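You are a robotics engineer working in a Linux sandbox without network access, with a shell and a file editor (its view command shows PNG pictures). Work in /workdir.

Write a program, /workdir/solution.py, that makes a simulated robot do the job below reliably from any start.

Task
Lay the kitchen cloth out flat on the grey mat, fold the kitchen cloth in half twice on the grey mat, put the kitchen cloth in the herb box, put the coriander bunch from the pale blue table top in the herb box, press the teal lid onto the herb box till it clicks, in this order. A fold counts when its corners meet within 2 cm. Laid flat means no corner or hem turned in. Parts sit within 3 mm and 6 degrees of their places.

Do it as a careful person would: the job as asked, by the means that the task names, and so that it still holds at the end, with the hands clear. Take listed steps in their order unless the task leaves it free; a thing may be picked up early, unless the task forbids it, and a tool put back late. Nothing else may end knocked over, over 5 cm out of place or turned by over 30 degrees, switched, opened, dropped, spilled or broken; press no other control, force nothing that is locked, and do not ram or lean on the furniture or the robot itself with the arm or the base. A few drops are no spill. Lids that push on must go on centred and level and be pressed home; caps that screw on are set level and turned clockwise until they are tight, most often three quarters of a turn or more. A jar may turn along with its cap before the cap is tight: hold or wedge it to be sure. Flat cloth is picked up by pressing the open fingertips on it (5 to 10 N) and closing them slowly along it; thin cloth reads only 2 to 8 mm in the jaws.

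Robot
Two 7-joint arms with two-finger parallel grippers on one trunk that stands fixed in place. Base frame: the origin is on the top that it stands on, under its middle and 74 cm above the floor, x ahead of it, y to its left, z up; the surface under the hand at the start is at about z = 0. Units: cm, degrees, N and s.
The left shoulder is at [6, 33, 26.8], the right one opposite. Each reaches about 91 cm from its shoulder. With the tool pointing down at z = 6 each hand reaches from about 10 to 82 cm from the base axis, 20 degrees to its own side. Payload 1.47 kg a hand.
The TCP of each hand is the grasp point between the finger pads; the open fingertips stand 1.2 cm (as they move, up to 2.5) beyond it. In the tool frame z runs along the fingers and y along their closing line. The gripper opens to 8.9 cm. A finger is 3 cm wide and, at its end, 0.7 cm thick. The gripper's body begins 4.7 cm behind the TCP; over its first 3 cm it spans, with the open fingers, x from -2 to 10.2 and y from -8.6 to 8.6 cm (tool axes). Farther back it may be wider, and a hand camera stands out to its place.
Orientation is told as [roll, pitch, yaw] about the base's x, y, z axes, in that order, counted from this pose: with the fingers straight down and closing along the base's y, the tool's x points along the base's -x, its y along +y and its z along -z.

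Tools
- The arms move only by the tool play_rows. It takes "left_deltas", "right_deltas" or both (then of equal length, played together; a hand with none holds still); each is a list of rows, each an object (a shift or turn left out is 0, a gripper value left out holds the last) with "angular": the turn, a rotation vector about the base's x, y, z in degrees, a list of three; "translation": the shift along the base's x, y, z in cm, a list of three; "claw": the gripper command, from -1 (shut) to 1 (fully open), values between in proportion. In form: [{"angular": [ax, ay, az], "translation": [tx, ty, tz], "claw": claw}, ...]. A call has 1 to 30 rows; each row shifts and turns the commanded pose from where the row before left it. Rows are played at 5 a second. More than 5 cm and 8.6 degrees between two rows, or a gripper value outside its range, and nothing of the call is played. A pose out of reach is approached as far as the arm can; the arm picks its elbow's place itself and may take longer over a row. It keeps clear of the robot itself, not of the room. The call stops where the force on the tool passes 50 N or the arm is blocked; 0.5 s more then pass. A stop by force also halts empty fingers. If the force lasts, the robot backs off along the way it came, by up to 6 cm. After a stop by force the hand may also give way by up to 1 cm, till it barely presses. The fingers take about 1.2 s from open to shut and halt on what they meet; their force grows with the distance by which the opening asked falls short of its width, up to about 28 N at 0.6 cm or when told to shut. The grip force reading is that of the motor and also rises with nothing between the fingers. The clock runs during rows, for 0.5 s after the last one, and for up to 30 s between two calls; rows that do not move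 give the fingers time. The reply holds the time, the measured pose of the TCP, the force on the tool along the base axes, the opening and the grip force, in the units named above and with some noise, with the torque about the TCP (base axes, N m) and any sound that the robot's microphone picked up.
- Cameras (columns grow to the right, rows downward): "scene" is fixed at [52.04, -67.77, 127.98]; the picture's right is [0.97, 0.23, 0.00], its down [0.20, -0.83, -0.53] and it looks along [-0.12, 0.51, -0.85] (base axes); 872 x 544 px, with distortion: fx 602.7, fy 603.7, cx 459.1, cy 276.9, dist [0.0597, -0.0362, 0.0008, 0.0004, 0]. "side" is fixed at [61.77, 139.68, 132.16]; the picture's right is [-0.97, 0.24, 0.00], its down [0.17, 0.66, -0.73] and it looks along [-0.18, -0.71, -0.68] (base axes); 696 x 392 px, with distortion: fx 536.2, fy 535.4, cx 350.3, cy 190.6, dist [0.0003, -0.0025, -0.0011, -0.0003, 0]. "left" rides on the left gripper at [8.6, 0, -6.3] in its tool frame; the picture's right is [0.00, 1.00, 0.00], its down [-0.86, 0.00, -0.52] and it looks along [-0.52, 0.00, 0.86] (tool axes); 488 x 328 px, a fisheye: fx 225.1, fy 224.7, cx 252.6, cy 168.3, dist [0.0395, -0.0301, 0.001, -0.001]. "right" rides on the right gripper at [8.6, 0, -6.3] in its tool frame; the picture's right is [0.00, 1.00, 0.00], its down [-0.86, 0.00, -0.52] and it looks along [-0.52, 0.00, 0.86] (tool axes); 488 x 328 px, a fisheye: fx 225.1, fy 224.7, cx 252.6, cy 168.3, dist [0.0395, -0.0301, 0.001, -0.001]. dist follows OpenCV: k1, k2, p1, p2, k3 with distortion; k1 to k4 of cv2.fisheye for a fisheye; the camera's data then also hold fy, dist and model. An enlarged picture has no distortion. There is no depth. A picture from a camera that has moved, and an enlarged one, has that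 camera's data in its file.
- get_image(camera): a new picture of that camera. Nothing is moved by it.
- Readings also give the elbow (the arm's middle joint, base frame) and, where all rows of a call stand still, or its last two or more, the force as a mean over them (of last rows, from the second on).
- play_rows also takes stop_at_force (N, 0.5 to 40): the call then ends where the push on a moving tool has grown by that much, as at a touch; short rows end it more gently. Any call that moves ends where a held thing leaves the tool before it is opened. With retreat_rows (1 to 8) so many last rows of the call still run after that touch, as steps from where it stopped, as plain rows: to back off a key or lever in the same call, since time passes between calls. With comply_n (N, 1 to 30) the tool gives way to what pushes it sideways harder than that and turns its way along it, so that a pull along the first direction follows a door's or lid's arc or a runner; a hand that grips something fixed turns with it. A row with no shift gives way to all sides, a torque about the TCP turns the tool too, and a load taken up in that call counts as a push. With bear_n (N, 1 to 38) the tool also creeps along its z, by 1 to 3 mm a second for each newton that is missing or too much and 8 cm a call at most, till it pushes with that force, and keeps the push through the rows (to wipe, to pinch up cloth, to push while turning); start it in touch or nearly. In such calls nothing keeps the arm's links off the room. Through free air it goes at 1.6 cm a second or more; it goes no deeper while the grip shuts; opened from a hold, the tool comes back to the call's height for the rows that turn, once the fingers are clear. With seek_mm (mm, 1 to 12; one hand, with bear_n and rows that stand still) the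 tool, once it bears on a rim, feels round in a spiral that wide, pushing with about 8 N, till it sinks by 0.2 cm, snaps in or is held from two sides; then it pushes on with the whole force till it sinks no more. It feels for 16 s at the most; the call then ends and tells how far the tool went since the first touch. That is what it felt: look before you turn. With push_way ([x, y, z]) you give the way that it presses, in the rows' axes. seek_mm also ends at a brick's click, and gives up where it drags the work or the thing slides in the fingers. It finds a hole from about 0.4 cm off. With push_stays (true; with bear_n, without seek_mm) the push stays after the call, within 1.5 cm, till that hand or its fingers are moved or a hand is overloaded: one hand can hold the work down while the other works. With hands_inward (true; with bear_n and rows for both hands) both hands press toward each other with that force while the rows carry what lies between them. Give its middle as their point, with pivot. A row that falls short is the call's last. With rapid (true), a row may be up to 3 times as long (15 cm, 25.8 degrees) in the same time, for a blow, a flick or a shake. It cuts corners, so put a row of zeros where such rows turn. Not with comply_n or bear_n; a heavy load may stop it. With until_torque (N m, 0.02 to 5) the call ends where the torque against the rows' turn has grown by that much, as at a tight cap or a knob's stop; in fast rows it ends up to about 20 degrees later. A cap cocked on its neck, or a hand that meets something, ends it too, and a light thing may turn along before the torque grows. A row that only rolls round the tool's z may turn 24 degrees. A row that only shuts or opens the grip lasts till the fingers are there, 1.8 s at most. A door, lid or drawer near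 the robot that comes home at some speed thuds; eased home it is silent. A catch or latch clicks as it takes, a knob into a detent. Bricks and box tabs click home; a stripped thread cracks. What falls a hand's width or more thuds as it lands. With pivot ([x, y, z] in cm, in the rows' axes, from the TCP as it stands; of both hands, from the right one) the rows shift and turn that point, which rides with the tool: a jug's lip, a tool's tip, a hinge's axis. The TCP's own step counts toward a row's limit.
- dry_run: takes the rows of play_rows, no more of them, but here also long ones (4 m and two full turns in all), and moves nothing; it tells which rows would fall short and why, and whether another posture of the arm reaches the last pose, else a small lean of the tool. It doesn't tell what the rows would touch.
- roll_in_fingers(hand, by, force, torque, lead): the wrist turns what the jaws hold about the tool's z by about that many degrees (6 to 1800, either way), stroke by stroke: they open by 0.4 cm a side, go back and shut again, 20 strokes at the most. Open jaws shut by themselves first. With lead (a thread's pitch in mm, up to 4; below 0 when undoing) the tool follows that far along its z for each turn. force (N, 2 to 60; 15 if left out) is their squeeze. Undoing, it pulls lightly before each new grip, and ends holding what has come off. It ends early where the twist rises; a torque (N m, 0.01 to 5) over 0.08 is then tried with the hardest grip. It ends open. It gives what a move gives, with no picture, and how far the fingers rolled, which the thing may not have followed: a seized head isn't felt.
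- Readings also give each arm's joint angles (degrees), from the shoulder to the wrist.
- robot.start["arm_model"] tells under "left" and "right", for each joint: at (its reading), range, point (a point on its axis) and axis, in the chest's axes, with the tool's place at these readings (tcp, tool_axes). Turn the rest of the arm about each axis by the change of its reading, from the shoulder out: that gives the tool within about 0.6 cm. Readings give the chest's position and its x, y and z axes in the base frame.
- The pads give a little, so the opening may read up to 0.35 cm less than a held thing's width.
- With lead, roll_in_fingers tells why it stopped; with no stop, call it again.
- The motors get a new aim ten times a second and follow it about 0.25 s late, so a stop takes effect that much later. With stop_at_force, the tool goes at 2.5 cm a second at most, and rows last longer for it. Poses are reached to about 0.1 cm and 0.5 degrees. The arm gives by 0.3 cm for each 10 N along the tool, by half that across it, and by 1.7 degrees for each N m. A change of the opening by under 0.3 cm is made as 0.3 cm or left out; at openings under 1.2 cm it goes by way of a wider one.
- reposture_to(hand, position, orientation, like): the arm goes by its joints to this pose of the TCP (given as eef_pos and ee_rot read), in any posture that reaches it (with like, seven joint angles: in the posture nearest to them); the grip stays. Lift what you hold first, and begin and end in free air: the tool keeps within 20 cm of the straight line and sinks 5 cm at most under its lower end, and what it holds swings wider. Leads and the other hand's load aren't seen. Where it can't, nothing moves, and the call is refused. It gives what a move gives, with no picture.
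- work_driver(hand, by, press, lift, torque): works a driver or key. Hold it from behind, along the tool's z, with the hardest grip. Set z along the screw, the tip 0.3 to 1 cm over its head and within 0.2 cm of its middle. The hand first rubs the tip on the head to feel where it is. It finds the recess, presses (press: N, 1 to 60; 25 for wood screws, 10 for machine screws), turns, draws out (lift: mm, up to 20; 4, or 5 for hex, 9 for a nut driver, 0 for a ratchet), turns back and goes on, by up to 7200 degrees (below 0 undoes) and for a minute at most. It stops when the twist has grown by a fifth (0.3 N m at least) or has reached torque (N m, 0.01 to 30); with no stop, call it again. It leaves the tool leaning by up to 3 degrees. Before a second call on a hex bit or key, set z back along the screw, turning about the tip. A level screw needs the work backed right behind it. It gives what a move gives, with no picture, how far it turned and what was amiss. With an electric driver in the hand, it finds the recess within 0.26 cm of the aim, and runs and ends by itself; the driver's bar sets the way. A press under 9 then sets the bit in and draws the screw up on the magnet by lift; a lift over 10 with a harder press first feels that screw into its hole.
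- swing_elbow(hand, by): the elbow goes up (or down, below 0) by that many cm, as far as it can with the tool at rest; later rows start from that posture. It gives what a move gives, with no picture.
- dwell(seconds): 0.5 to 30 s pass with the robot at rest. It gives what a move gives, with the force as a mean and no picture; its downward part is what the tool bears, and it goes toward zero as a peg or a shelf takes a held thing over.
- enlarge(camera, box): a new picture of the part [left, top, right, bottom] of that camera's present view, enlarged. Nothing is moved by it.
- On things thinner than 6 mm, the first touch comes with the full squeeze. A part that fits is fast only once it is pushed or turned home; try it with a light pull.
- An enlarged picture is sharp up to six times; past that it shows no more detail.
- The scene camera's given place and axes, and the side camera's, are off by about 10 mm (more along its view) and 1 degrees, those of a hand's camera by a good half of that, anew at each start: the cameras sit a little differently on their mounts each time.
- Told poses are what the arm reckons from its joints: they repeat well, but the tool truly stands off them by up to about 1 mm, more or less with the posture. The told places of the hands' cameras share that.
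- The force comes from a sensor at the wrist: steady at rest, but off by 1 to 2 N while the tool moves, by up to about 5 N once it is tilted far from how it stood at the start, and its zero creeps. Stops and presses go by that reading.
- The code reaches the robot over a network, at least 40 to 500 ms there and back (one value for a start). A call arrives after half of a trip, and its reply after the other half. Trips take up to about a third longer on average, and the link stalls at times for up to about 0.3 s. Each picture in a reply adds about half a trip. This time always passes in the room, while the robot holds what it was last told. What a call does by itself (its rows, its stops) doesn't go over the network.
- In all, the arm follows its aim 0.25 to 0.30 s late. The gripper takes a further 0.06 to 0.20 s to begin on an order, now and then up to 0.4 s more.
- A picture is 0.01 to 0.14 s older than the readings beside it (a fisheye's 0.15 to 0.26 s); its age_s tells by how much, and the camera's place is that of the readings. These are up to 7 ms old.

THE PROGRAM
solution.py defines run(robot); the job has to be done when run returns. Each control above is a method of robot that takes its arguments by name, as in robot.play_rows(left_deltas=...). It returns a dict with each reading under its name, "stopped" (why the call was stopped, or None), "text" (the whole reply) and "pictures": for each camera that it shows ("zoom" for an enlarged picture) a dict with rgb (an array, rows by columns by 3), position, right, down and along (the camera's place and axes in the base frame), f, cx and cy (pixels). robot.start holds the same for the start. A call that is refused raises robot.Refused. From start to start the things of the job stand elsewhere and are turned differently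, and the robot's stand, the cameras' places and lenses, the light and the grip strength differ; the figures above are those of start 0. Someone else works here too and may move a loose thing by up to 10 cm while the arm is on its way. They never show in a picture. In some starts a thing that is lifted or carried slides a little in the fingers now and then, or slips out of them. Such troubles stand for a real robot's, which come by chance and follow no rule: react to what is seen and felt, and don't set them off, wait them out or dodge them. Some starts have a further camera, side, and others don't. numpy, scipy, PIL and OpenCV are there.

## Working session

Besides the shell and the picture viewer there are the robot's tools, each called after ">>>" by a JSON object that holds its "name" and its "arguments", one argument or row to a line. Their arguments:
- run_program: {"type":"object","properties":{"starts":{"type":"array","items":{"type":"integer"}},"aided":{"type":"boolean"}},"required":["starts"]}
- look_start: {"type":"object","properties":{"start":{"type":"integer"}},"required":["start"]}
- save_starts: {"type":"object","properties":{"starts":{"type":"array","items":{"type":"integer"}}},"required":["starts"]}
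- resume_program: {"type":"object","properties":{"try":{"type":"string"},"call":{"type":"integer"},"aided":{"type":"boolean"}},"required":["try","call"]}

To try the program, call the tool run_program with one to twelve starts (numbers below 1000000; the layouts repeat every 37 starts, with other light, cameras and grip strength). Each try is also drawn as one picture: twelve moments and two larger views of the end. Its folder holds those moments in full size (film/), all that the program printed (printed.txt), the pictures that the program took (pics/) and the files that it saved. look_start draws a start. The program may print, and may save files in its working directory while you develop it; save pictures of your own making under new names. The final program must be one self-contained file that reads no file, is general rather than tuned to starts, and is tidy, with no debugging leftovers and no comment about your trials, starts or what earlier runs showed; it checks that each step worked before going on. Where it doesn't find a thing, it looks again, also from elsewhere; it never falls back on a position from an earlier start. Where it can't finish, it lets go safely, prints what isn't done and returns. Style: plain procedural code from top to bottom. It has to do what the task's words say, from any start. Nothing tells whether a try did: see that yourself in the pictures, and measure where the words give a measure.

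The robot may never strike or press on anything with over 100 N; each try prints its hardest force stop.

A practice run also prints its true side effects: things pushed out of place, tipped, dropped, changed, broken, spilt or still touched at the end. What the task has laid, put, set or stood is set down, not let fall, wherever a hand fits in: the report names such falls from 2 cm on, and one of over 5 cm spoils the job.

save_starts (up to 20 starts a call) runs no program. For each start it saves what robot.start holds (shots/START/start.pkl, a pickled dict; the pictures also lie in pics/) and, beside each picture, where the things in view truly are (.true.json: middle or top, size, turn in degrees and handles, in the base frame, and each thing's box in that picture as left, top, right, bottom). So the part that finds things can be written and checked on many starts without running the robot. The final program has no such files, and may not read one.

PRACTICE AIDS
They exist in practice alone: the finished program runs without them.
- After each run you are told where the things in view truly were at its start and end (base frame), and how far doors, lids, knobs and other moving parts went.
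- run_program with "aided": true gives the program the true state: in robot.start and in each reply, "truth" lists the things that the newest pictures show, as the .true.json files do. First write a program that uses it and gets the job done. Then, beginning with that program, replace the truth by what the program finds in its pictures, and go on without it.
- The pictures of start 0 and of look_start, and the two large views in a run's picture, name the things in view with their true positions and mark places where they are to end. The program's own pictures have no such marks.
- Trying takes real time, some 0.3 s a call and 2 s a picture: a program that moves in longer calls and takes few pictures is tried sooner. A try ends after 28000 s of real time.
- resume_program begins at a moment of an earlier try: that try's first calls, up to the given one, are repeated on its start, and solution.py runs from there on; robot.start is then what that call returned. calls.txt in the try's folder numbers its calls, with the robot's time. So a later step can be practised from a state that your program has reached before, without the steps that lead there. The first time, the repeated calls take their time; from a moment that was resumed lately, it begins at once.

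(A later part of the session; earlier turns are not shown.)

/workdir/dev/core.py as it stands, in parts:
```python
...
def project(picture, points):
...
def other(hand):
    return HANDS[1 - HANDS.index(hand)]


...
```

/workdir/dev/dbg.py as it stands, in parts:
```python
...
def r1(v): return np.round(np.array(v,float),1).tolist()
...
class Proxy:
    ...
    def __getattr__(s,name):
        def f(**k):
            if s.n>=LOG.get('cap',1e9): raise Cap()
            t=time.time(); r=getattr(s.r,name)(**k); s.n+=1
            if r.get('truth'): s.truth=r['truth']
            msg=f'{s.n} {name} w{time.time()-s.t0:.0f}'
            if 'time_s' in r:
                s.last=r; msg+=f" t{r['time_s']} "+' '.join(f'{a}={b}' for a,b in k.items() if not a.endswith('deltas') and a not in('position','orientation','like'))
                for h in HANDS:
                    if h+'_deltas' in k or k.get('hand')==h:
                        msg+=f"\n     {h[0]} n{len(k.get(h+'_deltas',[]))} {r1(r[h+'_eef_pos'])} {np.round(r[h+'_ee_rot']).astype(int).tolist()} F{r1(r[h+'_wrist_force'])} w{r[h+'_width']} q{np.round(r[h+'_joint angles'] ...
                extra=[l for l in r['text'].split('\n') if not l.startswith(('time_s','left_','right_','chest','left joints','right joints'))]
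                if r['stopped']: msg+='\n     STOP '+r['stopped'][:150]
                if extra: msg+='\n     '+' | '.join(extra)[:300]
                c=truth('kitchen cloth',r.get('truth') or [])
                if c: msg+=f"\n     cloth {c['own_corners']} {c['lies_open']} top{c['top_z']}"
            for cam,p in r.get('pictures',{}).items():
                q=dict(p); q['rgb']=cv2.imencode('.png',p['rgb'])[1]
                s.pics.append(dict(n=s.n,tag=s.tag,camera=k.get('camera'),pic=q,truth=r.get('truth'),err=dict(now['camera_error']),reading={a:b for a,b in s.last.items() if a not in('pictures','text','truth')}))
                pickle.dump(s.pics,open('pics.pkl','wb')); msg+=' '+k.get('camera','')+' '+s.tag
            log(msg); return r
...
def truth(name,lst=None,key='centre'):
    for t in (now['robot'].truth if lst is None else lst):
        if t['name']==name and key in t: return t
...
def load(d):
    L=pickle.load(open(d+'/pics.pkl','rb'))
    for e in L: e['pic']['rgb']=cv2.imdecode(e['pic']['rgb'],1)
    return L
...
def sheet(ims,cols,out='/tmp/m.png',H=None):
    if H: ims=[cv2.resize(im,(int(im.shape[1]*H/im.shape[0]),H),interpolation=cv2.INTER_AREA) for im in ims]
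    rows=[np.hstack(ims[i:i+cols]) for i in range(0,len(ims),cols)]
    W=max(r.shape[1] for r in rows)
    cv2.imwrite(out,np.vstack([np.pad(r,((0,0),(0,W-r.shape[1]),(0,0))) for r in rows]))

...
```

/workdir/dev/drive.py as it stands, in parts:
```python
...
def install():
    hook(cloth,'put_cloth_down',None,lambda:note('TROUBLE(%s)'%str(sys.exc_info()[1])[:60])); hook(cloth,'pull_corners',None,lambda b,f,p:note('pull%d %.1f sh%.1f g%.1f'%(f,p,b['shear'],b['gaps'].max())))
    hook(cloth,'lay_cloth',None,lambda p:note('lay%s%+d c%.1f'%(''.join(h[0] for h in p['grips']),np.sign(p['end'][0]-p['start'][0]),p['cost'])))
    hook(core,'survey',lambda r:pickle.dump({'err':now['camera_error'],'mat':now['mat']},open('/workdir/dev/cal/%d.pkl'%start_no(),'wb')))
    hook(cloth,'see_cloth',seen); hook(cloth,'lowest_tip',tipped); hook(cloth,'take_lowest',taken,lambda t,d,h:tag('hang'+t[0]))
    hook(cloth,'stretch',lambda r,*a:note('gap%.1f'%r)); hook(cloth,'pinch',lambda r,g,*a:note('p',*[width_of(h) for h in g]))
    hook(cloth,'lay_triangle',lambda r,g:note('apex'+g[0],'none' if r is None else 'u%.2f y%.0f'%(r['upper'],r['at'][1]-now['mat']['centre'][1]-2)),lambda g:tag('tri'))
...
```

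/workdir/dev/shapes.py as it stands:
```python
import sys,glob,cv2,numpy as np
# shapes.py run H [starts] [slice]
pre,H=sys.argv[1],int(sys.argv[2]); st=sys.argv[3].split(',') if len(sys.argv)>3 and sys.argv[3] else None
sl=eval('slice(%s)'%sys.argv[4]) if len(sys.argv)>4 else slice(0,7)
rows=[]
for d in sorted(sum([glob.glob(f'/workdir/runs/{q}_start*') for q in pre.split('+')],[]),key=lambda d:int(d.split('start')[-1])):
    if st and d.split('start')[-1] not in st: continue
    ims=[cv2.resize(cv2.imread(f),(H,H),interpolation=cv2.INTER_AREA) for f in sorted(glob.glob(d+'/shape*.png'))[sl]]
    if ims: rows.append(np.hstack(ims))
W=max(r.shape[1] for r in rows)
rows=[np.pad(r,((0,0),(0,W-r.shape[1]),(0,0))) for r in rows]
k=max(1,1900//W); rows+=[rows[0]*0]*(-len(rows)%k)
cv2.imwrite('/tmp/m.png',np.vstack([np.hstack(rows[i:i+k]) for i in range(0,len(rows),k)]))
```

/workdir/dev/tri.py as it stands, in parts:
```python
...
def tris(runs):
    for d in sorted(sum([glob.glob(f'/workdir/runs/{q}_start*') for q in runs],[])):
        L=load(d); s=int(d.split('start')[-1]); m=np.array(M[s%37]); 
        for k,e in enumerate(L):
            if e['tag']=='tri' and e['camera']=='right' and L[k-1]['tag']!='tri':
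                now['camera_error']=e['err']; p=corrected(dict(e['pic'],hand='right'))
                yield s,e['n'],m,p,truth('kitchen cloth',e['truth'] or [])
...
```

View /tmp/m1.png

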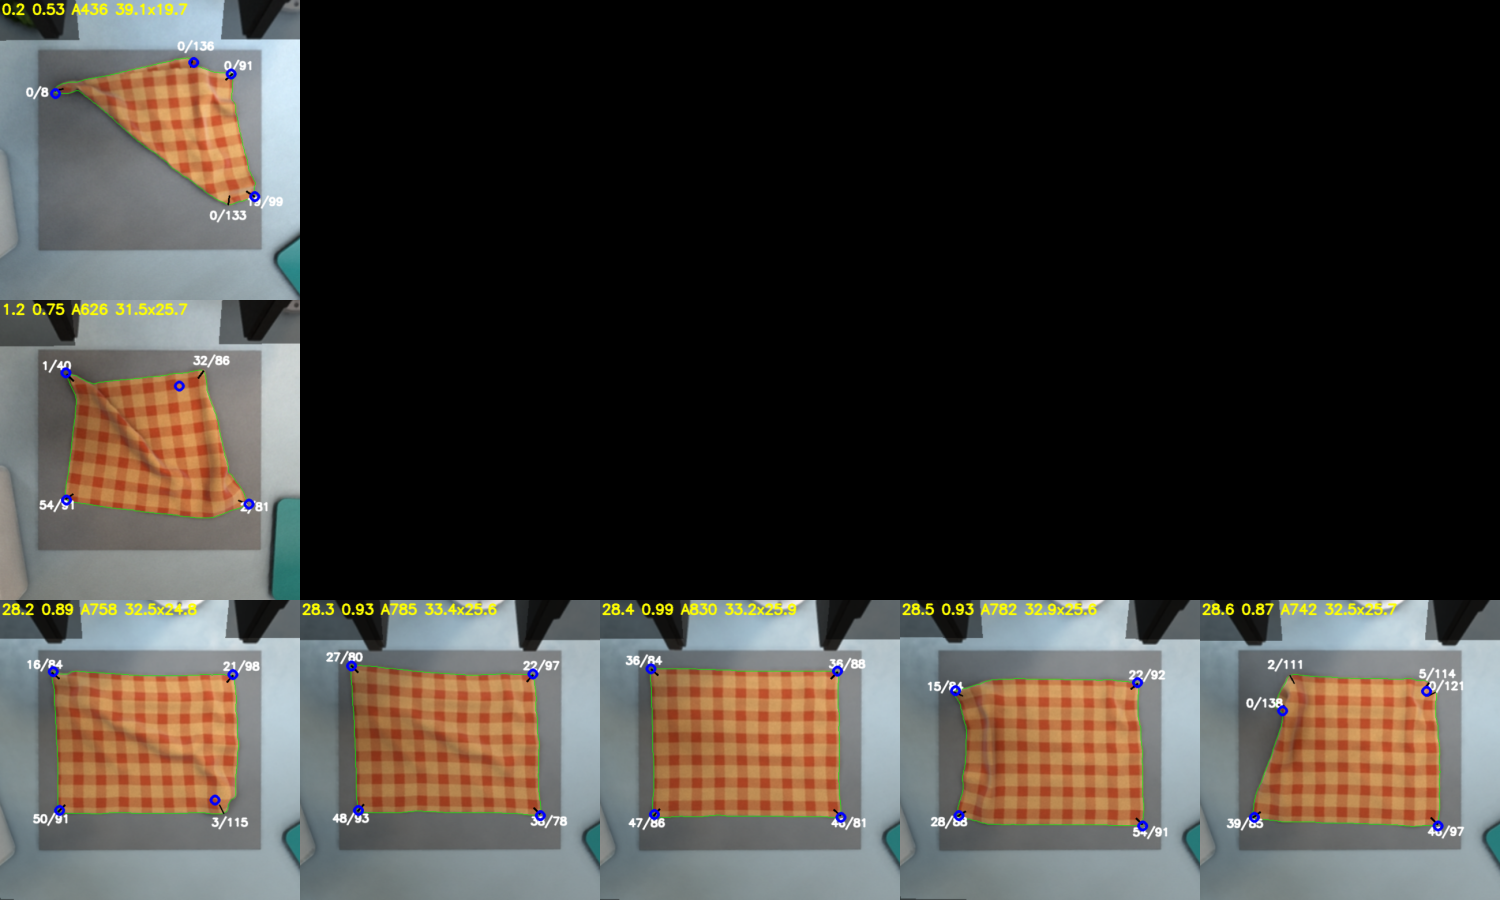

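View /tmp/m.png

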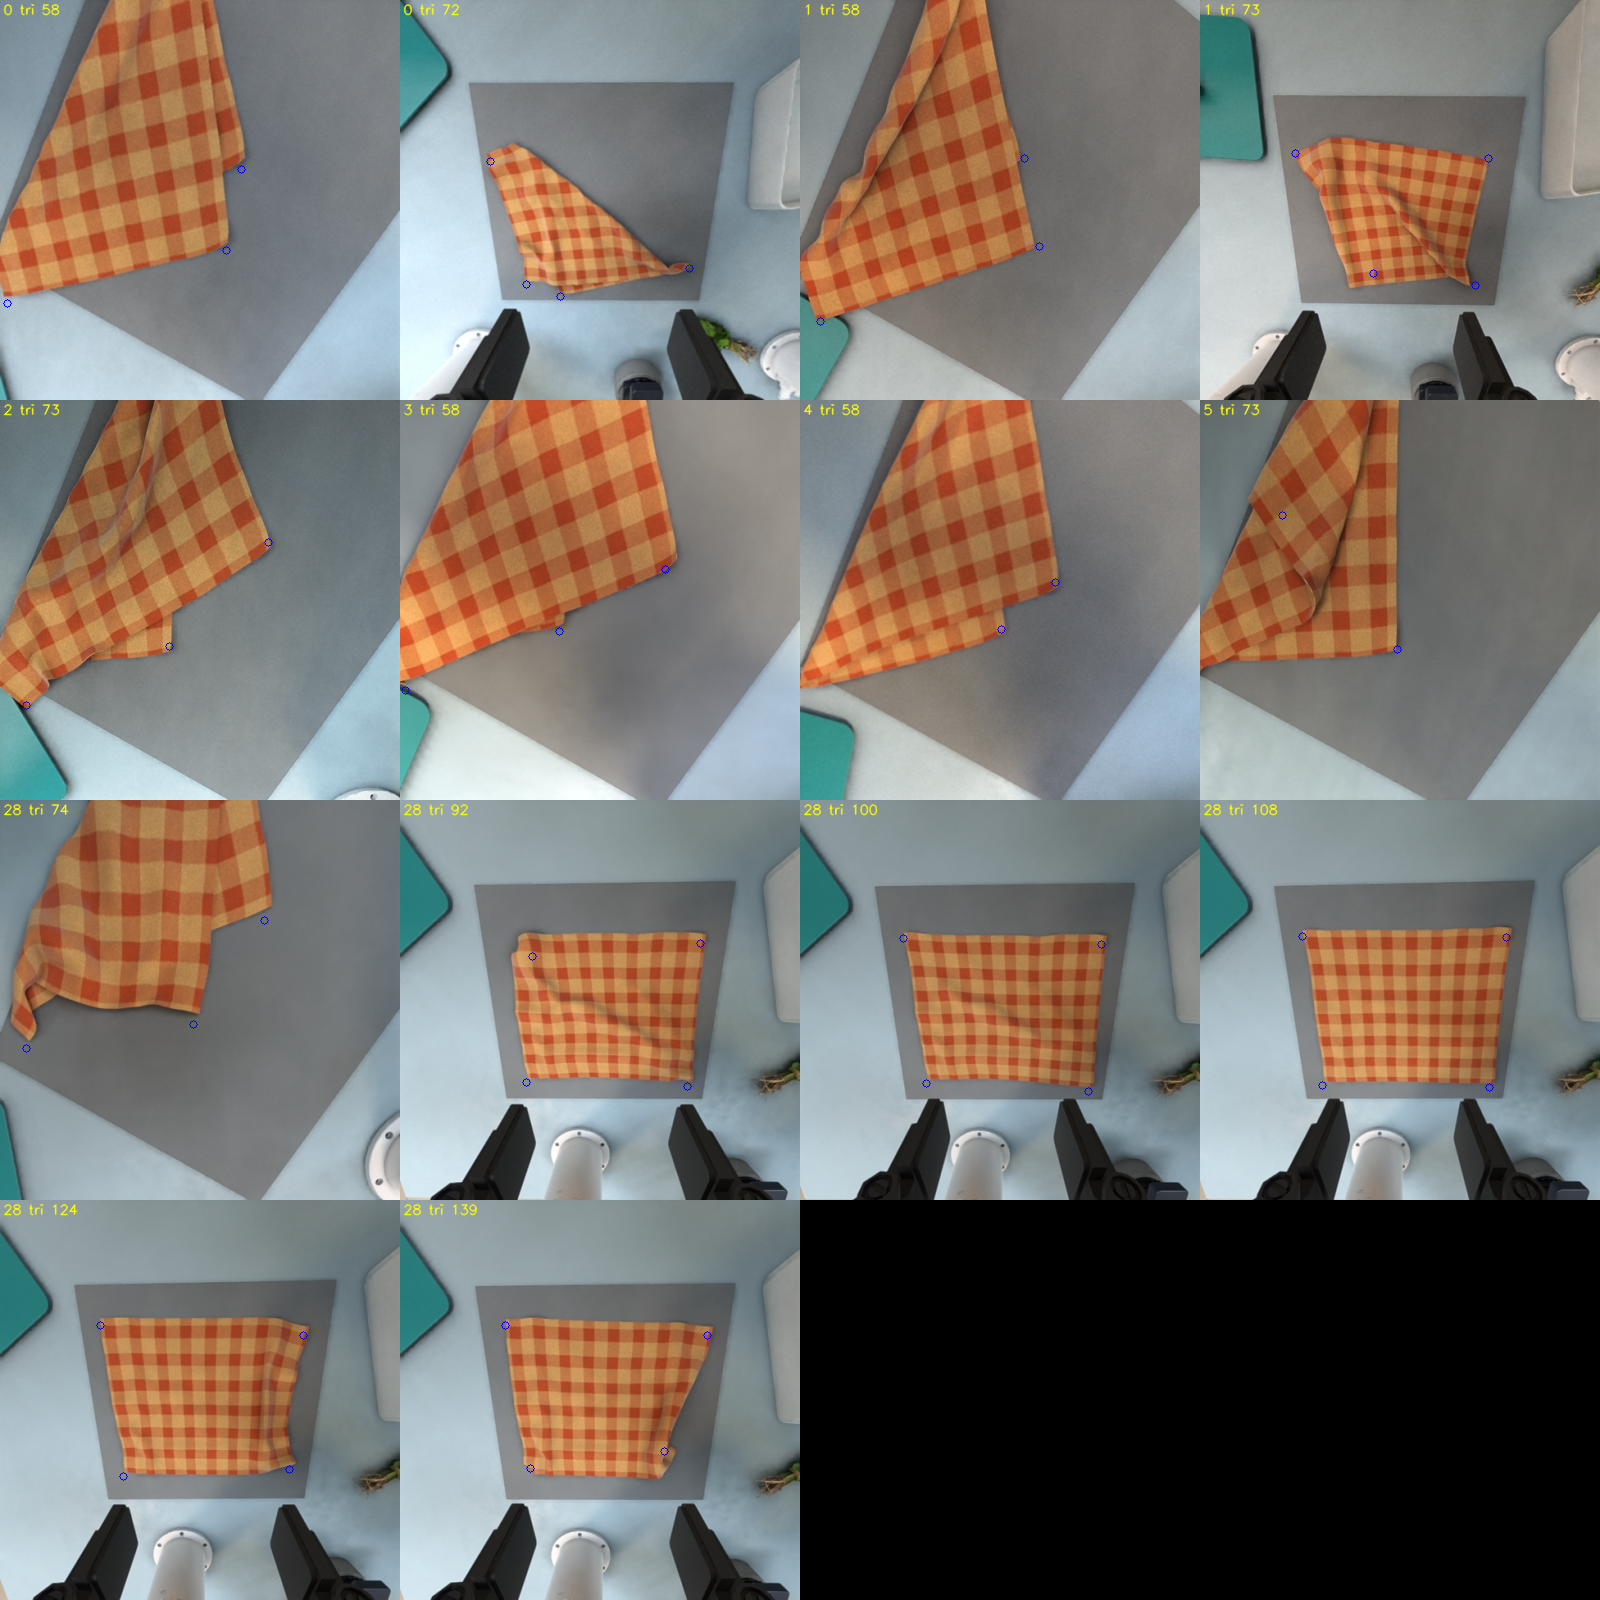

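```bash
cd /workdir; cat > dev/hang.py <<'E'
import sys; sys.path.insert(0,'/workdir/dev')
from dbg import *
import glob
ims=[]
for d in sorted(sum([glob.glob(f'/workdir/runs/{q}_start*') for q in sys.argv[1].split('+')],[]),key=lambda d:int(d.split('start')[-1])):
    if not os.path.exists(d+'/pics.pkl'): continue
    L=[e for e in load(d) if e['tag'].startswith('hang') and e['truth']]
    for e in L[1::3][:int(sys.argv[2])]:
        c=truth('kitchen cloth',e['truth'])
        if not c: continue
        c=np.array(c['own_corners']); h=other(e['camera']); p=np.array(e['reading'][h+'_eef_pos'])
        dd=np.linalg.norm(c-p,axis=1)
        if dd.min()>3.5: continue
        im=np.ascontiguousarray(e['pic']['rgb'][:,:,::-1]); im=cv2.resize(im,None,fx=1.3,fy=1.3,interpolation=cv2.INTER_CUBIC)
        q=project(e['pic'],c)*1.3
        for k,u in enumerate(q):
            if np.abs(u).max()<5000: cv2.circle(im,(int(u[0]),int(u[1])),7,(255,0,0) if dd[k]>28 and dd[k]<33 else (0,255,0),1)
        x=int(np.clip(np.median(q[:,0])-120,0,im.shape[1]-240)); im=im[:330,x:x+240].copy()
        cv2.putText(im,f"{d.split('/')[-1]} {e['camera'][0]} {e['n']}",(3,320),0,0.45,(0,255,255),1,cv2.LINE_AA); ims.append(im)
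        print(d[-12:],e['camera'][0],[r1(c[k]-p) for k in np.argsort(dd)[1:]])
sheet(ims[:24],8)
E
python dev/hang.py 096+095 4
```

```text
s/096_start0 l [[4.7, 0.2, -18.1], [-5.2, -0.7, -24.1], [-1.8, 8.3, -34.5]]
s/095_start0 l [[-3.2, 2.0, -20.1], [-4.4, 0.2, -23.7], [2.8, 3.0, -34.7]]
s/095_start0 r [[-4.4, 3.8, -22.1], [4.7, -8.1, -30.0], [-0.2, 2.4, -39.2]]
s/096_start1 l [[-0.1, -0.8, -18.0], [2.0, -2.6, -24.6], [0.9, 6.5, -35.8]]
s/096_start3 l [[-4.1, 1.3, -20.4], [-4.4, 1.1, -24.0], [1.7, 4.2, -35.7]]
s/096_start4 r [[4.5, -8.2, -13.1], [-2.3, -5.8, -30.1], [3.2, 3.3, -34.5]]
s/096_start4 l [[-0.2, 3.3, -22.4], [9.9, 1.6, -24.0], [0.5, 9.5, -35.1]]
s/096_start5 l [[4.4, 3.4, -18.1], [-3.1, 2.2, -30.1], [-1.8, 5.5, -37.8]]
s/096_start5 l [[4.5, 3.8, -18.1], [-3.5, 1.5, -30.0], [-1.9, 5.1, -37.8]]
s/096_start6 l [[-3.2, 3.8, -21.2], [-1.1, 7.9, -23.4], [-4.1, 2.4, -24.4]]
s/096_start6 l [[-0.9, 0.3, -21.6], [-3.8, 2.5, -24.5], [-1.9, 8.8, -24.8]]
s/095_start9 r [[2.5, -1.8, -15.8], [-2.0, -9.9, -24.9], [-3.6, 0.1, -30.7]]
s/095_start9 l [[6.5, -3.2, -14.8], [-3.1, -1.3, -28.2], [2.7, 5.5, -34.7]]
s/095_start9 r [[-0.7, -8.2, -21.9], [-1.6, -5.8, -29.7], [0.6, 5.9, -37.3]]
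s/095_start9 r [[0.7, -7.3, -22.1], [-1.1, -5.9, -29.7], [1.3, 5.9, -37.3]]
/095_start10 l [[-0.4, -1.2, 3.5], [-5.9, 3.6, -23.9], [-1.3, 12.8, -23.1]]
/095_start10 l [[-0.5, -1.1, 3.5], [-6.0, 3.9, -24.0], [-1.7, 12.5, -23.2]]
/095_start15 l [[-6.1, 2.2, -15.6], [5.1, -0.3, -23.6], [6.3, 6.1, -33.0]]
/096_start16 r [[-0.4, -6.5, -16.2], [5.2, 0.8, -19.0], [1.4, 0.5, -26.7]]
/096_start16 r [[8.5, -4.8, -22.7], [-0.1, 1.2, -32.3], [10.6, -20.1, -29.2]]
/096_start16 r [[7.5, -2.0, -22.9], [1.8, -0.8, -32.2], [10.8, -21.2, -23.6]]
/095_start16 l [[-5.9, 3.6, -24.3], [5.3, 4.3, -31.2], [1.5, 2.2, -41.9]]
/095_start16 r [[3.4, -2.4, -20.0], [0.6, -5.0, -28.4], [5.3, 4.3, -36.7]]
/095_start16 l [[-2.3, -0.9, -22.1], [5.4, 6.0, -20.8], [5.5, 8.0, -33.5]]
/095_start19 l [[-3.8, 0.3, -21.1], [2.2, -1.1, -25.3], [-3.5, 7.1, -34.6]]
/095_start19 r [[-1.5, -4.2, -22.9], [-3.5, -3.2, -30.6], [7.0, 3.4, -36.6]]
/095_start19 r [[-1.2, -4.2, -22.9], [-3.0, -3.4, -30.6], [6.4, 3.8, -36.6]]
/096_start28 l [[-6.4, 1.9, -21.9], [3.3, -1.8, -28.4], [2.8, 8.5, -37.8]]
/095_start28 l [[0.3, 2.0, -24.7], [-1.2, -5.4, -26.3], [-0.6, 9.7, -36.9]]
/095_start28 r [[-2.6, -2.9, -22.5], [-0.4, -2.3, -28.3], [-0.6, 6.2, -37.2]]
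```

View /tmp/m.png

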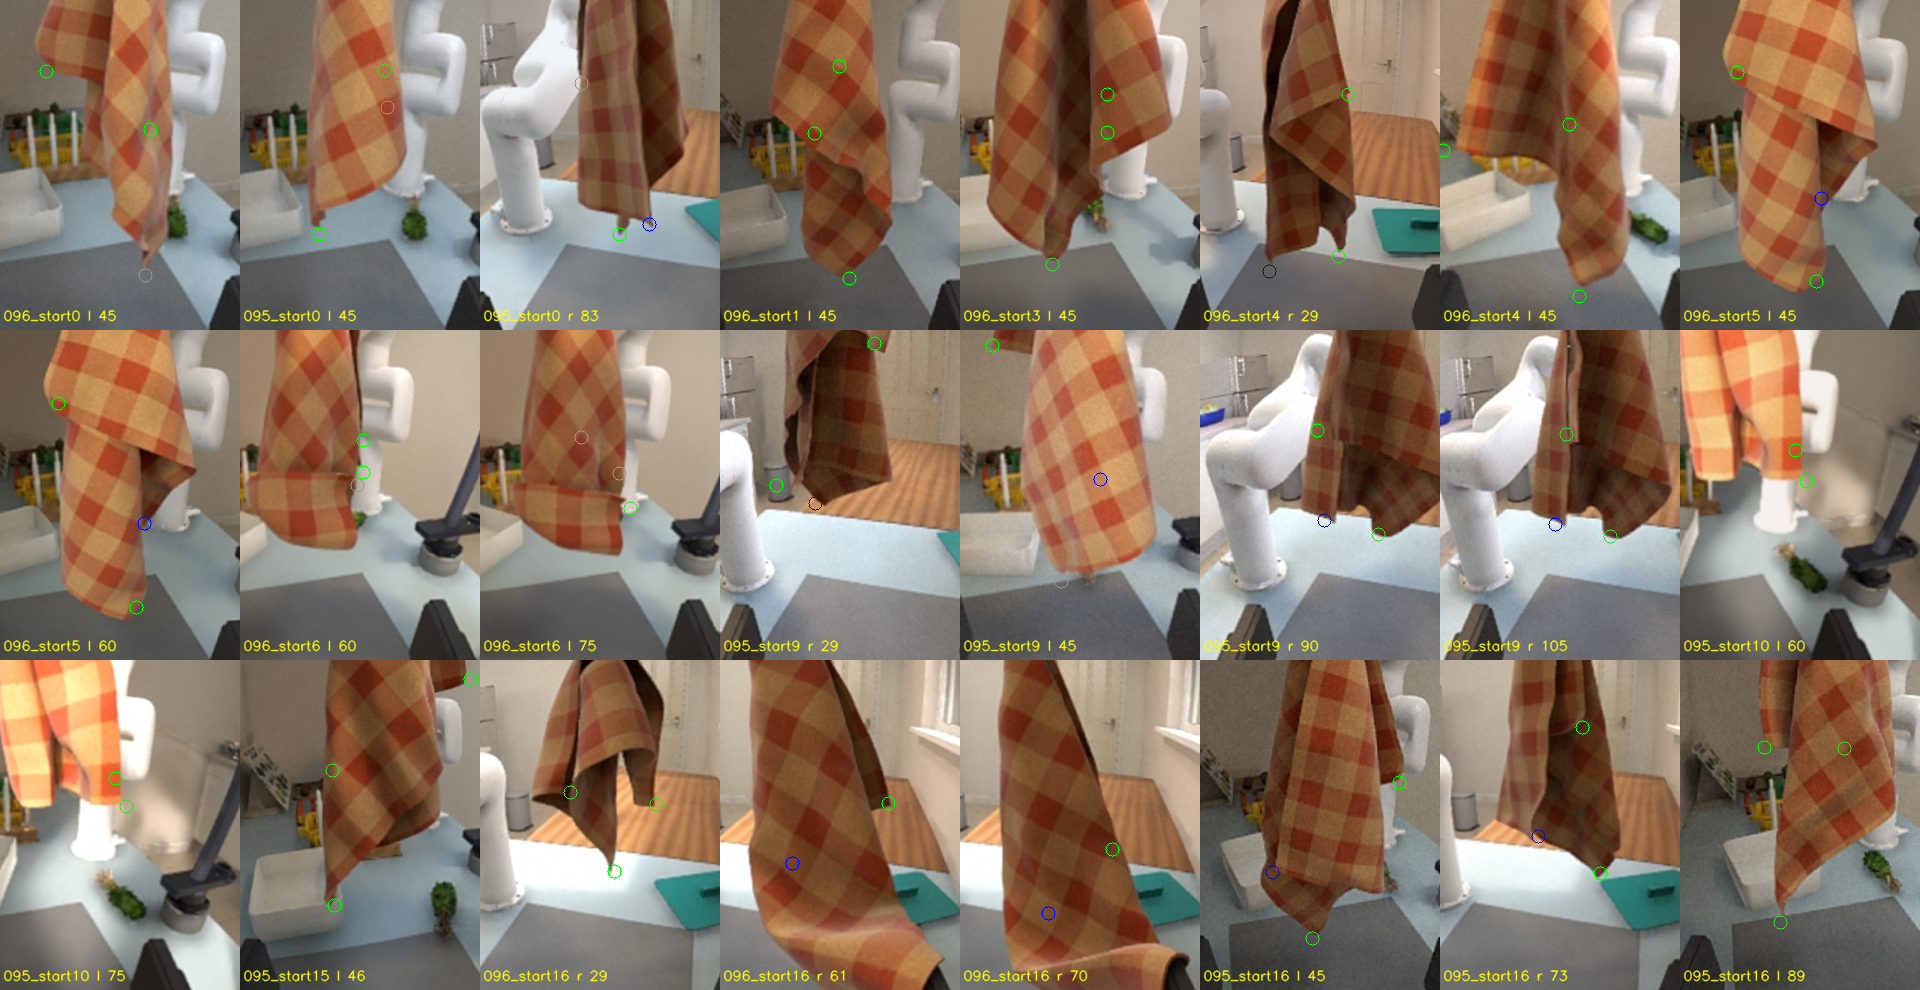

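```bash
cd /workdir; python dev/shapes.py 095 235 "" 1,9; for d in runs/095_*; do echo $d $(cat $d/printed.txt | cut -c1-700); done; sed -n '/^def corner_grip/,/^def open_out/p' dev/cloth_v2.py
```

```text
runs/095_start0 [0.24] p 0.76 tip0 e1.4 dz0.0 r L30 w0.25 tip2 e1.3 dz0.0 l L34 w0.21 apex e0.0 lay25 c0.2 p 0.25 gap25.1 [0.6] p 0.32 tip2 e1.4 dz0.0 r L38 w0.21 tip0 e1.3 dz0.0 l L35 w0.21 apex e2.5 lay32 c0.2 p 3.4 gap21.6 TROUBLE(stopped in row 16 (right hand): the force on the tool passed) [0.43] TROUBLE(stopped in row 8 (left hand): the force on the tool passed i) [0.44] TROUBLE(stopped in row 8 (left hand): the force on the tool passed i) [0.44] TROUBLE(stopped in row 3 (left hand): the force on the tool passed i) [0.43] TROUBLE(stopped in row 8 (left hand): the force on the tool passed i) [0.43] TROUBLE(stopped in row 8 (left hand): the force on the tool passed i) [0.43] p 3.0 TROUBLE(no tip of the
runs/095_start10 [0.25] p 0.71 tip3 e8.4 dz0.0 r L30 w0.00 tip3 e0.6 dz0.0 r L26 w0.43 tip0 e8.2 dz0.0 l L28 w0.00 tip0 e5.6 dz0.0 l L27 w0.37 tip3 e4.5 dz0.0 r L26 w0.28 tip1 e9.4 dz0.0 l L27 w0.00 tip1 e0.2 dz0.0 l L26 w0.00 tip1 e9.4 dz0.0 l L26 w0.00 TROUBLE(the cloth does not come to hang from one corner) [0.26] p 0.28 tip3 e4.8 dz7.8 r L34 w0.28 tip0 e0.4 dz0.0 l L28 w0.19 tip2 e2.0 dz0.0 r L37 w0.19 apex e0.4 lay32 cinf TROUBLE(the cloth is not in the fingers) [0.6] lay25 c0.2 p 0.31 1.05 gap24.0 [0.93] lay25 c0.0 p 0.25 0.28 gap24.1 [0.98] FLAT@248 sh-1.8 [0.4, 0.1, 0.0, 0.1] [41.7, 40.1] p 0.25 0.25 [0.5] STRIP [[0.5, 0.9, 0.1], [1.7, 1.3, -2.2]] [32.6, 12.9] 2.6 t 536.3 calls 259
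runs/095_start15 [0.27] p 0.81 tip0 e0.5 dz0.0 r L25 w0.29 tip2 e1.5 dz0.0 l L33 w0.20 apex e0.2 lay32 c3.2 p 0.23 gap20.6 [0.91] lay25 c3.1 p 0.29 0.23 gap23.9 [0.94] pull0 0.5 sh-2.0 g1.5 [0.97] pull0 0.5 sh0.0 g1.3 [0.98] FLAT@103 sh0.8 [0.4, 0.4, 0.2, 0.3] [40.3, 41.3] p 0.75 0.23 [0.49] STRIP [[-0.2, 0.3, 0.3], [-2.9, -0.4, -0.4]] [32.7, 12.9] 2.3 t 264.6 calls 114
runs/095_start16 [0.25] p 0.8 tip0 e0.3 dz0.0 r L25 w1.08 tip2 e2.0 dz0.0 l L41 w0.20 TROUBLE(stopped in row 7 (right hand): the held thing left the tool;) [0.27] p 0.41 tip2 e0.8 dz0.0 r L37 w0.20 tip0 e0.9 dz0.0 l L34 w0.24 apex e0.2 lay25 c0.8 p 0.28 gap25.3 [0.55] p 0.32 tip0 e0.6 dz0.0 r L39 w0.24 TROUBLE(no tip of the hanging cloth is to be seen) [0.18] p 1.04 TROUBLE(no tip of the hanging cloth is to be seen) [0.15] p 1.27 tip0 e0.7 dz0.0 r L31 w0.28 tip2 e0.6 dz0.0 l L34 w0.20 apex e0.6 lay32 cinf p 0.32 TROUBLE(the arms are in each other's way) EXC Trouble("the arms are in each other's way") t 549.3 calls 222
runs/095_start19 [0.3] p 0.78 tip3 e1.1 dz0.0 r L31 w0.19 tip1 e0.4 dz0.0 l L35 w0.19 apex e0.3 lay32 c0.3 p 0.37 gap19.5 [0.91] lay25 c0.6 p 0.43 0.28 gap23.9 [0.92] lay25 c0.0 p 0.93 0.28 gap26.2 [0.82] lay25 c0.0 p 0.59 0.31 gap23.9 [0.81] lay25 c0.0 p 0.59 0.28 gap23.9 [0.78] p 0.25 tip0 e5.2 dz0.0 r L35 w0.00 tip0 e3.8 dz0.0 r L35 w0.28 tip3 e10.6 dz3.0 l L32 w0.31 tip0 e5.6 dz1.6 r L28 w0.28 tip3 e10.4 dz0.0 l L27 w1.15 tip3 e10.4 dz0.0 l L27 w1.15 tip1 e0.1 dz0.0 r L33 w0.19 apex e0.1 lay25 c0.3 p 0.4 gap26.1 [0.55] p 0.28 tip2 e1.6 dz0.0 r L38 w0.19 tip0 e1.2 dz0.0 l L34 w0.00 tip0 e0.5 dz0.0 l L33 w0.00 tip0 e0.5 dz0.0 l L33 w0.15 apex e0.1 lay25 c0.2 p 0.31 gap28.0 [0.91] lay32 c0.9 p 0.28 0.37 gap
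runs/095_start28 [0.25] p 0.68 tip3 e1.8 dz0.0 r L27 w0.00 tip3 e0.6 dz0.0 r L27 w0.16 tip1 e0.4 dz0.0 l L38 w0.16 apex e0.1 lay32 c1.5 p 0.32 gap23.0 [0.9] lay32 c1.2 p 0.36 0.32 gap17.2 [0.85] p 0.24 tip1 e2.6 dz0.0 r L36 w0.00 tip1 e1.0 dz0.0 r L38 w0.20 tip3 e0.6 dz0.0 l L36 w0.16 apex e0.0 lay32 c1.6 p 0.28 gap21.2 [0.94] p 0.36 tip3 e3.1 dz0.0 r L41 w0.00 tip3 e1.0 dz0.0 r L38 w0.16 tip1 e0.5 dz0.0 l L35 w0.20 apex e0.2 lay25 c0.4 p 0.64 gap27.9 [0.92] lay25 c0.1 p 0.28 0.28 gap25.1 [0.94] p 0.36 tip2 e1.8 dz0.0 r L37 w0.20 tip0 e1.1 dz0.0 l L31 w0.24 tip2 e5.2 dz0.0 r L34 w0.20 apex e0.2 lay32 cinf p 0.28 gap18.1 TROUBLE(the arms are in each other's way) EXC Trouble("the arms are in each other's way")
runs/095_start6 [0.25] p 0.83 TROUBLE(no tip of the hanging cloth is to be seen) [0.22] p 1.24 tip0 e1.5 dz0.0 r L27 w0.15 tip2 e0.6 dz0.0 l L35 w0.20 apex e0.1 lay25 c0.4 p 0.41 gap26.3 [0.9] lay32 c1.2 p 0.27 0.27 gap17.0 [0.92] lay25 c1.2 p 0.24 0.27 gap24.4 [0.95] pull0 0.5 sh1.6 g2.5 [0.96] pull1 0.5 sh2.1 g1.4 [1.0] FLAT@137 sh0.1 [0.5, 0.0, 0.2, 0.4] [41.3, 41.2] p 0.27 0.27 [0.51] STRIP [[-0.3, 0.2, 0.0], [-0.6, 0.4, 0.4]] [32.9, 13.1] 1.8 t 341.9 calls 148
runs/095_start9 [0.26] p 0.82 tip1 e1.9 dz0.0 r L32 w0.23 tip3 e0.7 dz0.0 l L35 w0.20 apex e0.4 lay32 cinf TROUBLE(the arms are in each other's way) [0.56] lay25 c0.4 p 0.23 0.76 gap24.5 [0.66] p 0.23 tip0 e7.3 dz7.6 r L33 w0.00 tip1 e1.3 dz0.0 r L38 w0.20 tip3 e0.6 dz0.0 l L34 w0.33 apex e0.5 lay25 c0.4 p 0.33 gap26.2 [0.49] p 0.4 tip3 e0.9 dz0.0 r L38 w0.20 tip1 e0.8 dz0.0 l L36 w0.20 apex e0.5 lay32 cinf p 0.33 gap19.4 [0.85] p 0.26 tip1 e1.4 dz0.0 r L38 w0.17 tip3 e0.8 dz0.0 l L37 w0.23 apex e0.4 lay25 c0.4 p 0.26 gap24.9 [0.51] p 0.33 tip3 e4.1 dz0.0 r L26 w0.26 TROUBLE(no tip of the hanging cloth is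 to be seen) [0.29] p 0.33 tip0 e1.1 dz0.0 r L29 w0.20 tip2 e0.6 dz0.0 l L33 w0.17 TROUBLE(no corner of
def corner_grip(hand, tip, flip=0, lean=0, period=180.0):
    yaw = heading(tip["inward"]) - 90 + flip
    return grip_pose(hand, tip["at"] + 4.6 * tip["inward"], yaw, PINCH, period, lean * towards(yaw))


def plan_lay(grips, pinching):
    """How to hang the cloth from the edge between two grips and trail it over the mat; some of them are yet to be made."""
    middle, line = now["mat"]["centre"], grips["left"][:2] - grips["right"][:2]
    centre, gap, turn = grips["right"][:2] + line / 2, np.linalg.norm(line) - 1.5, wrap(heading(line) - 90)
    hanging = CLOTH_SIZE[1] if gap > 25.5 - 2.5 * len(pinching) else CLOTH_SIZE[0]
    start, end = middle + [22, 0], middle + [4.5 - hanging / 2, 0]
    yaws = {hand: grips[hand][3] - turn * (hand in pinching) for hand in HANDS}
    lift = [{hand: aim(hand, centre + share * (start - centre) - INWARD[hand] * gap / 2 * towards(90 + turn * (1 - share)),
                       z, yaws[hand] + (1 - share) * (grips[hand][3] - yaws[hand]), (1 - share) * grips[hand][4:])
             for hand in HANDS}
            for share, z in ((0.05, 10), (0.3, 18), (0.5, hanging - 2), (0.75, hanging + 1), (1, hanging + 2))]
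    paths = through([grips, *lift, pair_poses(end, gap, 0, 3, yaws)])
    cost = abs(turn) / 150 + sum(strain(hand, path[0]) + 0.5 * strain(hand, path[-1]) for hand, path in paths.items())
    jump = max(np.abs(np.diff(path, axis=0)[:, 3]).max() for path in paths.values())
    if jump > 120 or clearance(*paths.values()) < 1:
        cost = np.inf
    return {"grips": {hand: grips[hand] for hand in pinching}, "lift": lift, "yaws": yaws, "start": start, "end": end,
            "gap": gap, "hanging": hanging, "cost": cost}


def lay_cloth(plan):
    """Pinch up, hang and trail the cloth; the fingers open along the pinched corners, which smooths them out again."""
    start, end, yaws, hanging = plan["start"], plan["end"], plan["yaws"], plan["hanging"]
    pinch(plan["grips"], PINCH)
    move(through(plan["lift"]), speed=15)
    gap = stretch(start, plan["gap"], hanging + 2, yaws)
    slope = ((start - [5, 0], hanging - 3), (end + [7, 0], 7), (end + [3, 0], 4.6), (end, 4))
    steps = [pair_poses(place, gap, 0, z, yaws) for place, z in slope]
    landings = {hand: grip_pose(hand, end - [0, INWARD[hand] * gap / 2], yaws[hand], 0, 360) for hand in plan["grips"]}
    move(through(steps + [{**steps[-1], **landings}]), speed=15)
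    closing = {hand: unit(axes_of(pose)[:2, 1]) for hand, pose in landings.items()}
    spread({hand: way * np.sign(way @ [-1, -INWARD[hand]]) for hand, way in closing.items()}, PINCH + 1)
    let_go(HANDS, PINCH + 1)


def best_edge(shape):
    """The best plan to lay the cloth anew, with the same face up, from two neighbouring bare corners; None if there is none."""
    best, most = None, 0.0
    for tips in itertools.permutations(shape["tips"], 2):
        line = tips[0]["at"] - tips[1]["at"]
        length = min(CLOTH_SIZE, key=lambda side: abs(side - 1 - np.linalg.norm(line)))
        slant = max(abs(wrap(heading(tip["inward"]) - heading(line) + angle)) for tip, angle in zip(tips, (135, 45)))
        clean = min(0.3, *(tip["clean"] for tip in tips))
        if abs(np.linalg.norm(line) - length + 1) > 2.5 or slant > 25 or clean < 0.08:
            continue
        for flips in itertools.product((0, 180), repeat=2):
            for leans in ((0, 0), (13, 0), (-13, 0), (0, 13), (0, -13)):
                plan = plan_lay({hand: corner_grip(hand, *grip, 360) for hand, *grip in zip(HANDS, tips, flips, leans)}, HANDS)
                merit = clean * (1 + 2 * (length == CLOTH_SIZE[0])) / (1 + plan["cost"] / 2)
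                if plan["cost"] < 5 and merit > most:
                    best, most = plan, merit
    return best


def lies_open(shape):
    """Whether the cloth lies spread out on the mat, with its long side along y."""
    box, mat = shape["box"], now["mat"]
    inside = np.abs((box["corners"] - mat["centre"]) @ frame_of(mat["angle"]).T) < mat["size"] / 2 + 0.3
    return (np.all(np.abs(box["size"] - CLOTH_SIZE) < 1.1) and shape["area"] > 0.93 * np.prod(CLOTH_SIZE)
            and inside.all() and abs(wrap(box["angle"] - 90, 180)) < 15)


def pull_corners(box, first, pull):
    """Smooth two opposite corners outward, and lengthen the diagonal between them by the pull."""
    corners = dict(zip(HANDS, sorted(box["corners"][first::2], key=lambda corner: -corner[1])))
    frame = frame_of(box["angle"])
    ways = {hand: unit(np.sign((corner - box["centre"]) @ frame.T) @ frame) for hand, corner in corners.items()}
    come_down({hand: grip_pose(hand, corners[hand] - 6 * way, heading(way) - 90, 0) for hand, way in ways.items()}, 0)
    spread(ways, 6.0, pull / 2)
    let_go(HANDS, 6.0)


def flatten(guess):
    """Work the cloth out until it lies flat on the mat; gives its shape."""
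    lays = presses = 0
    for _ in range(14):
        shape = see_cloth(guess)
        guess, gap = now["mat"]["centre"], shape["box"]["gaps"].max()
        if lies_open(shape) and gap < (1.6 if presses >= 2 else 1.2):
            return shape
        try:
            if lies_open(shape) and gap < 3 and presses < 3:
                presses += 1
                pull_corners(shape["box"], shape["box"]["gaps"].argmax() % 2, 0.5)
                continue
            plan = best_edge(shape) if lays < 4 else None
            lays, presses = lays + 1 if plan else 0, 0
            if not plan:
                pick_up(shape)
                tip = lay_triangle(hold_diagonal())
                plan = plan_lay({"left": pose_of("left"), "right": corner_grip("right", tip)}, ["right"])
            lay_cloth(plan)
        except Trouble:
            put_cloth_down()
    raise Trouble("the cloth does not come to lie flat")


def check_runs_on(view, tip, size=12.0):
    """How well the check pattern at a tip carries on into the cloth, as it does where no other layer covers it."""
    red = ndimage.gaussian_filter(tones(view["rgb"])[2], 0.15 / view["step"])
    ticks = np.arange(0.6, 0.6 + size, 0.25)
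    blocks = round(size / CHECK)
    best = -1.0
    for first, second, scale in itertools.product(range(-12, 13, 3), range(-12, 13, 3), (0.95, 1.0, 1.05)):
        axes = np.array([towards(heading(tip["inward"]) + angle) for angle in (first - 45, second + 45)])
        points = tip["at"] + scale * np.stack(np.meshgrid(ticks, ticks, indexing="ij"), axis=-1) @ axes
        patch = ndimage.map_coordinates(red, np.moveaxis(points - view["xy"][0, 0], -1, 0) / view["step"], order=1)
        wave = np.exp(2j * np.pi * ticks / CHECK)
        waves = np.array([(patch * along).reshape(blocks, -1, blocks, len(ticks) // blocks).mean(axis=(1, 3))
                          for along in (wave[:, None], wave[None])])
        waves = waves / np.maximum(np.abs(waves), 0.06)
        best = max(best, np.real(waves * np.conj(waves[:, :1, :1])).min(axis=0).mean())
    return best
```

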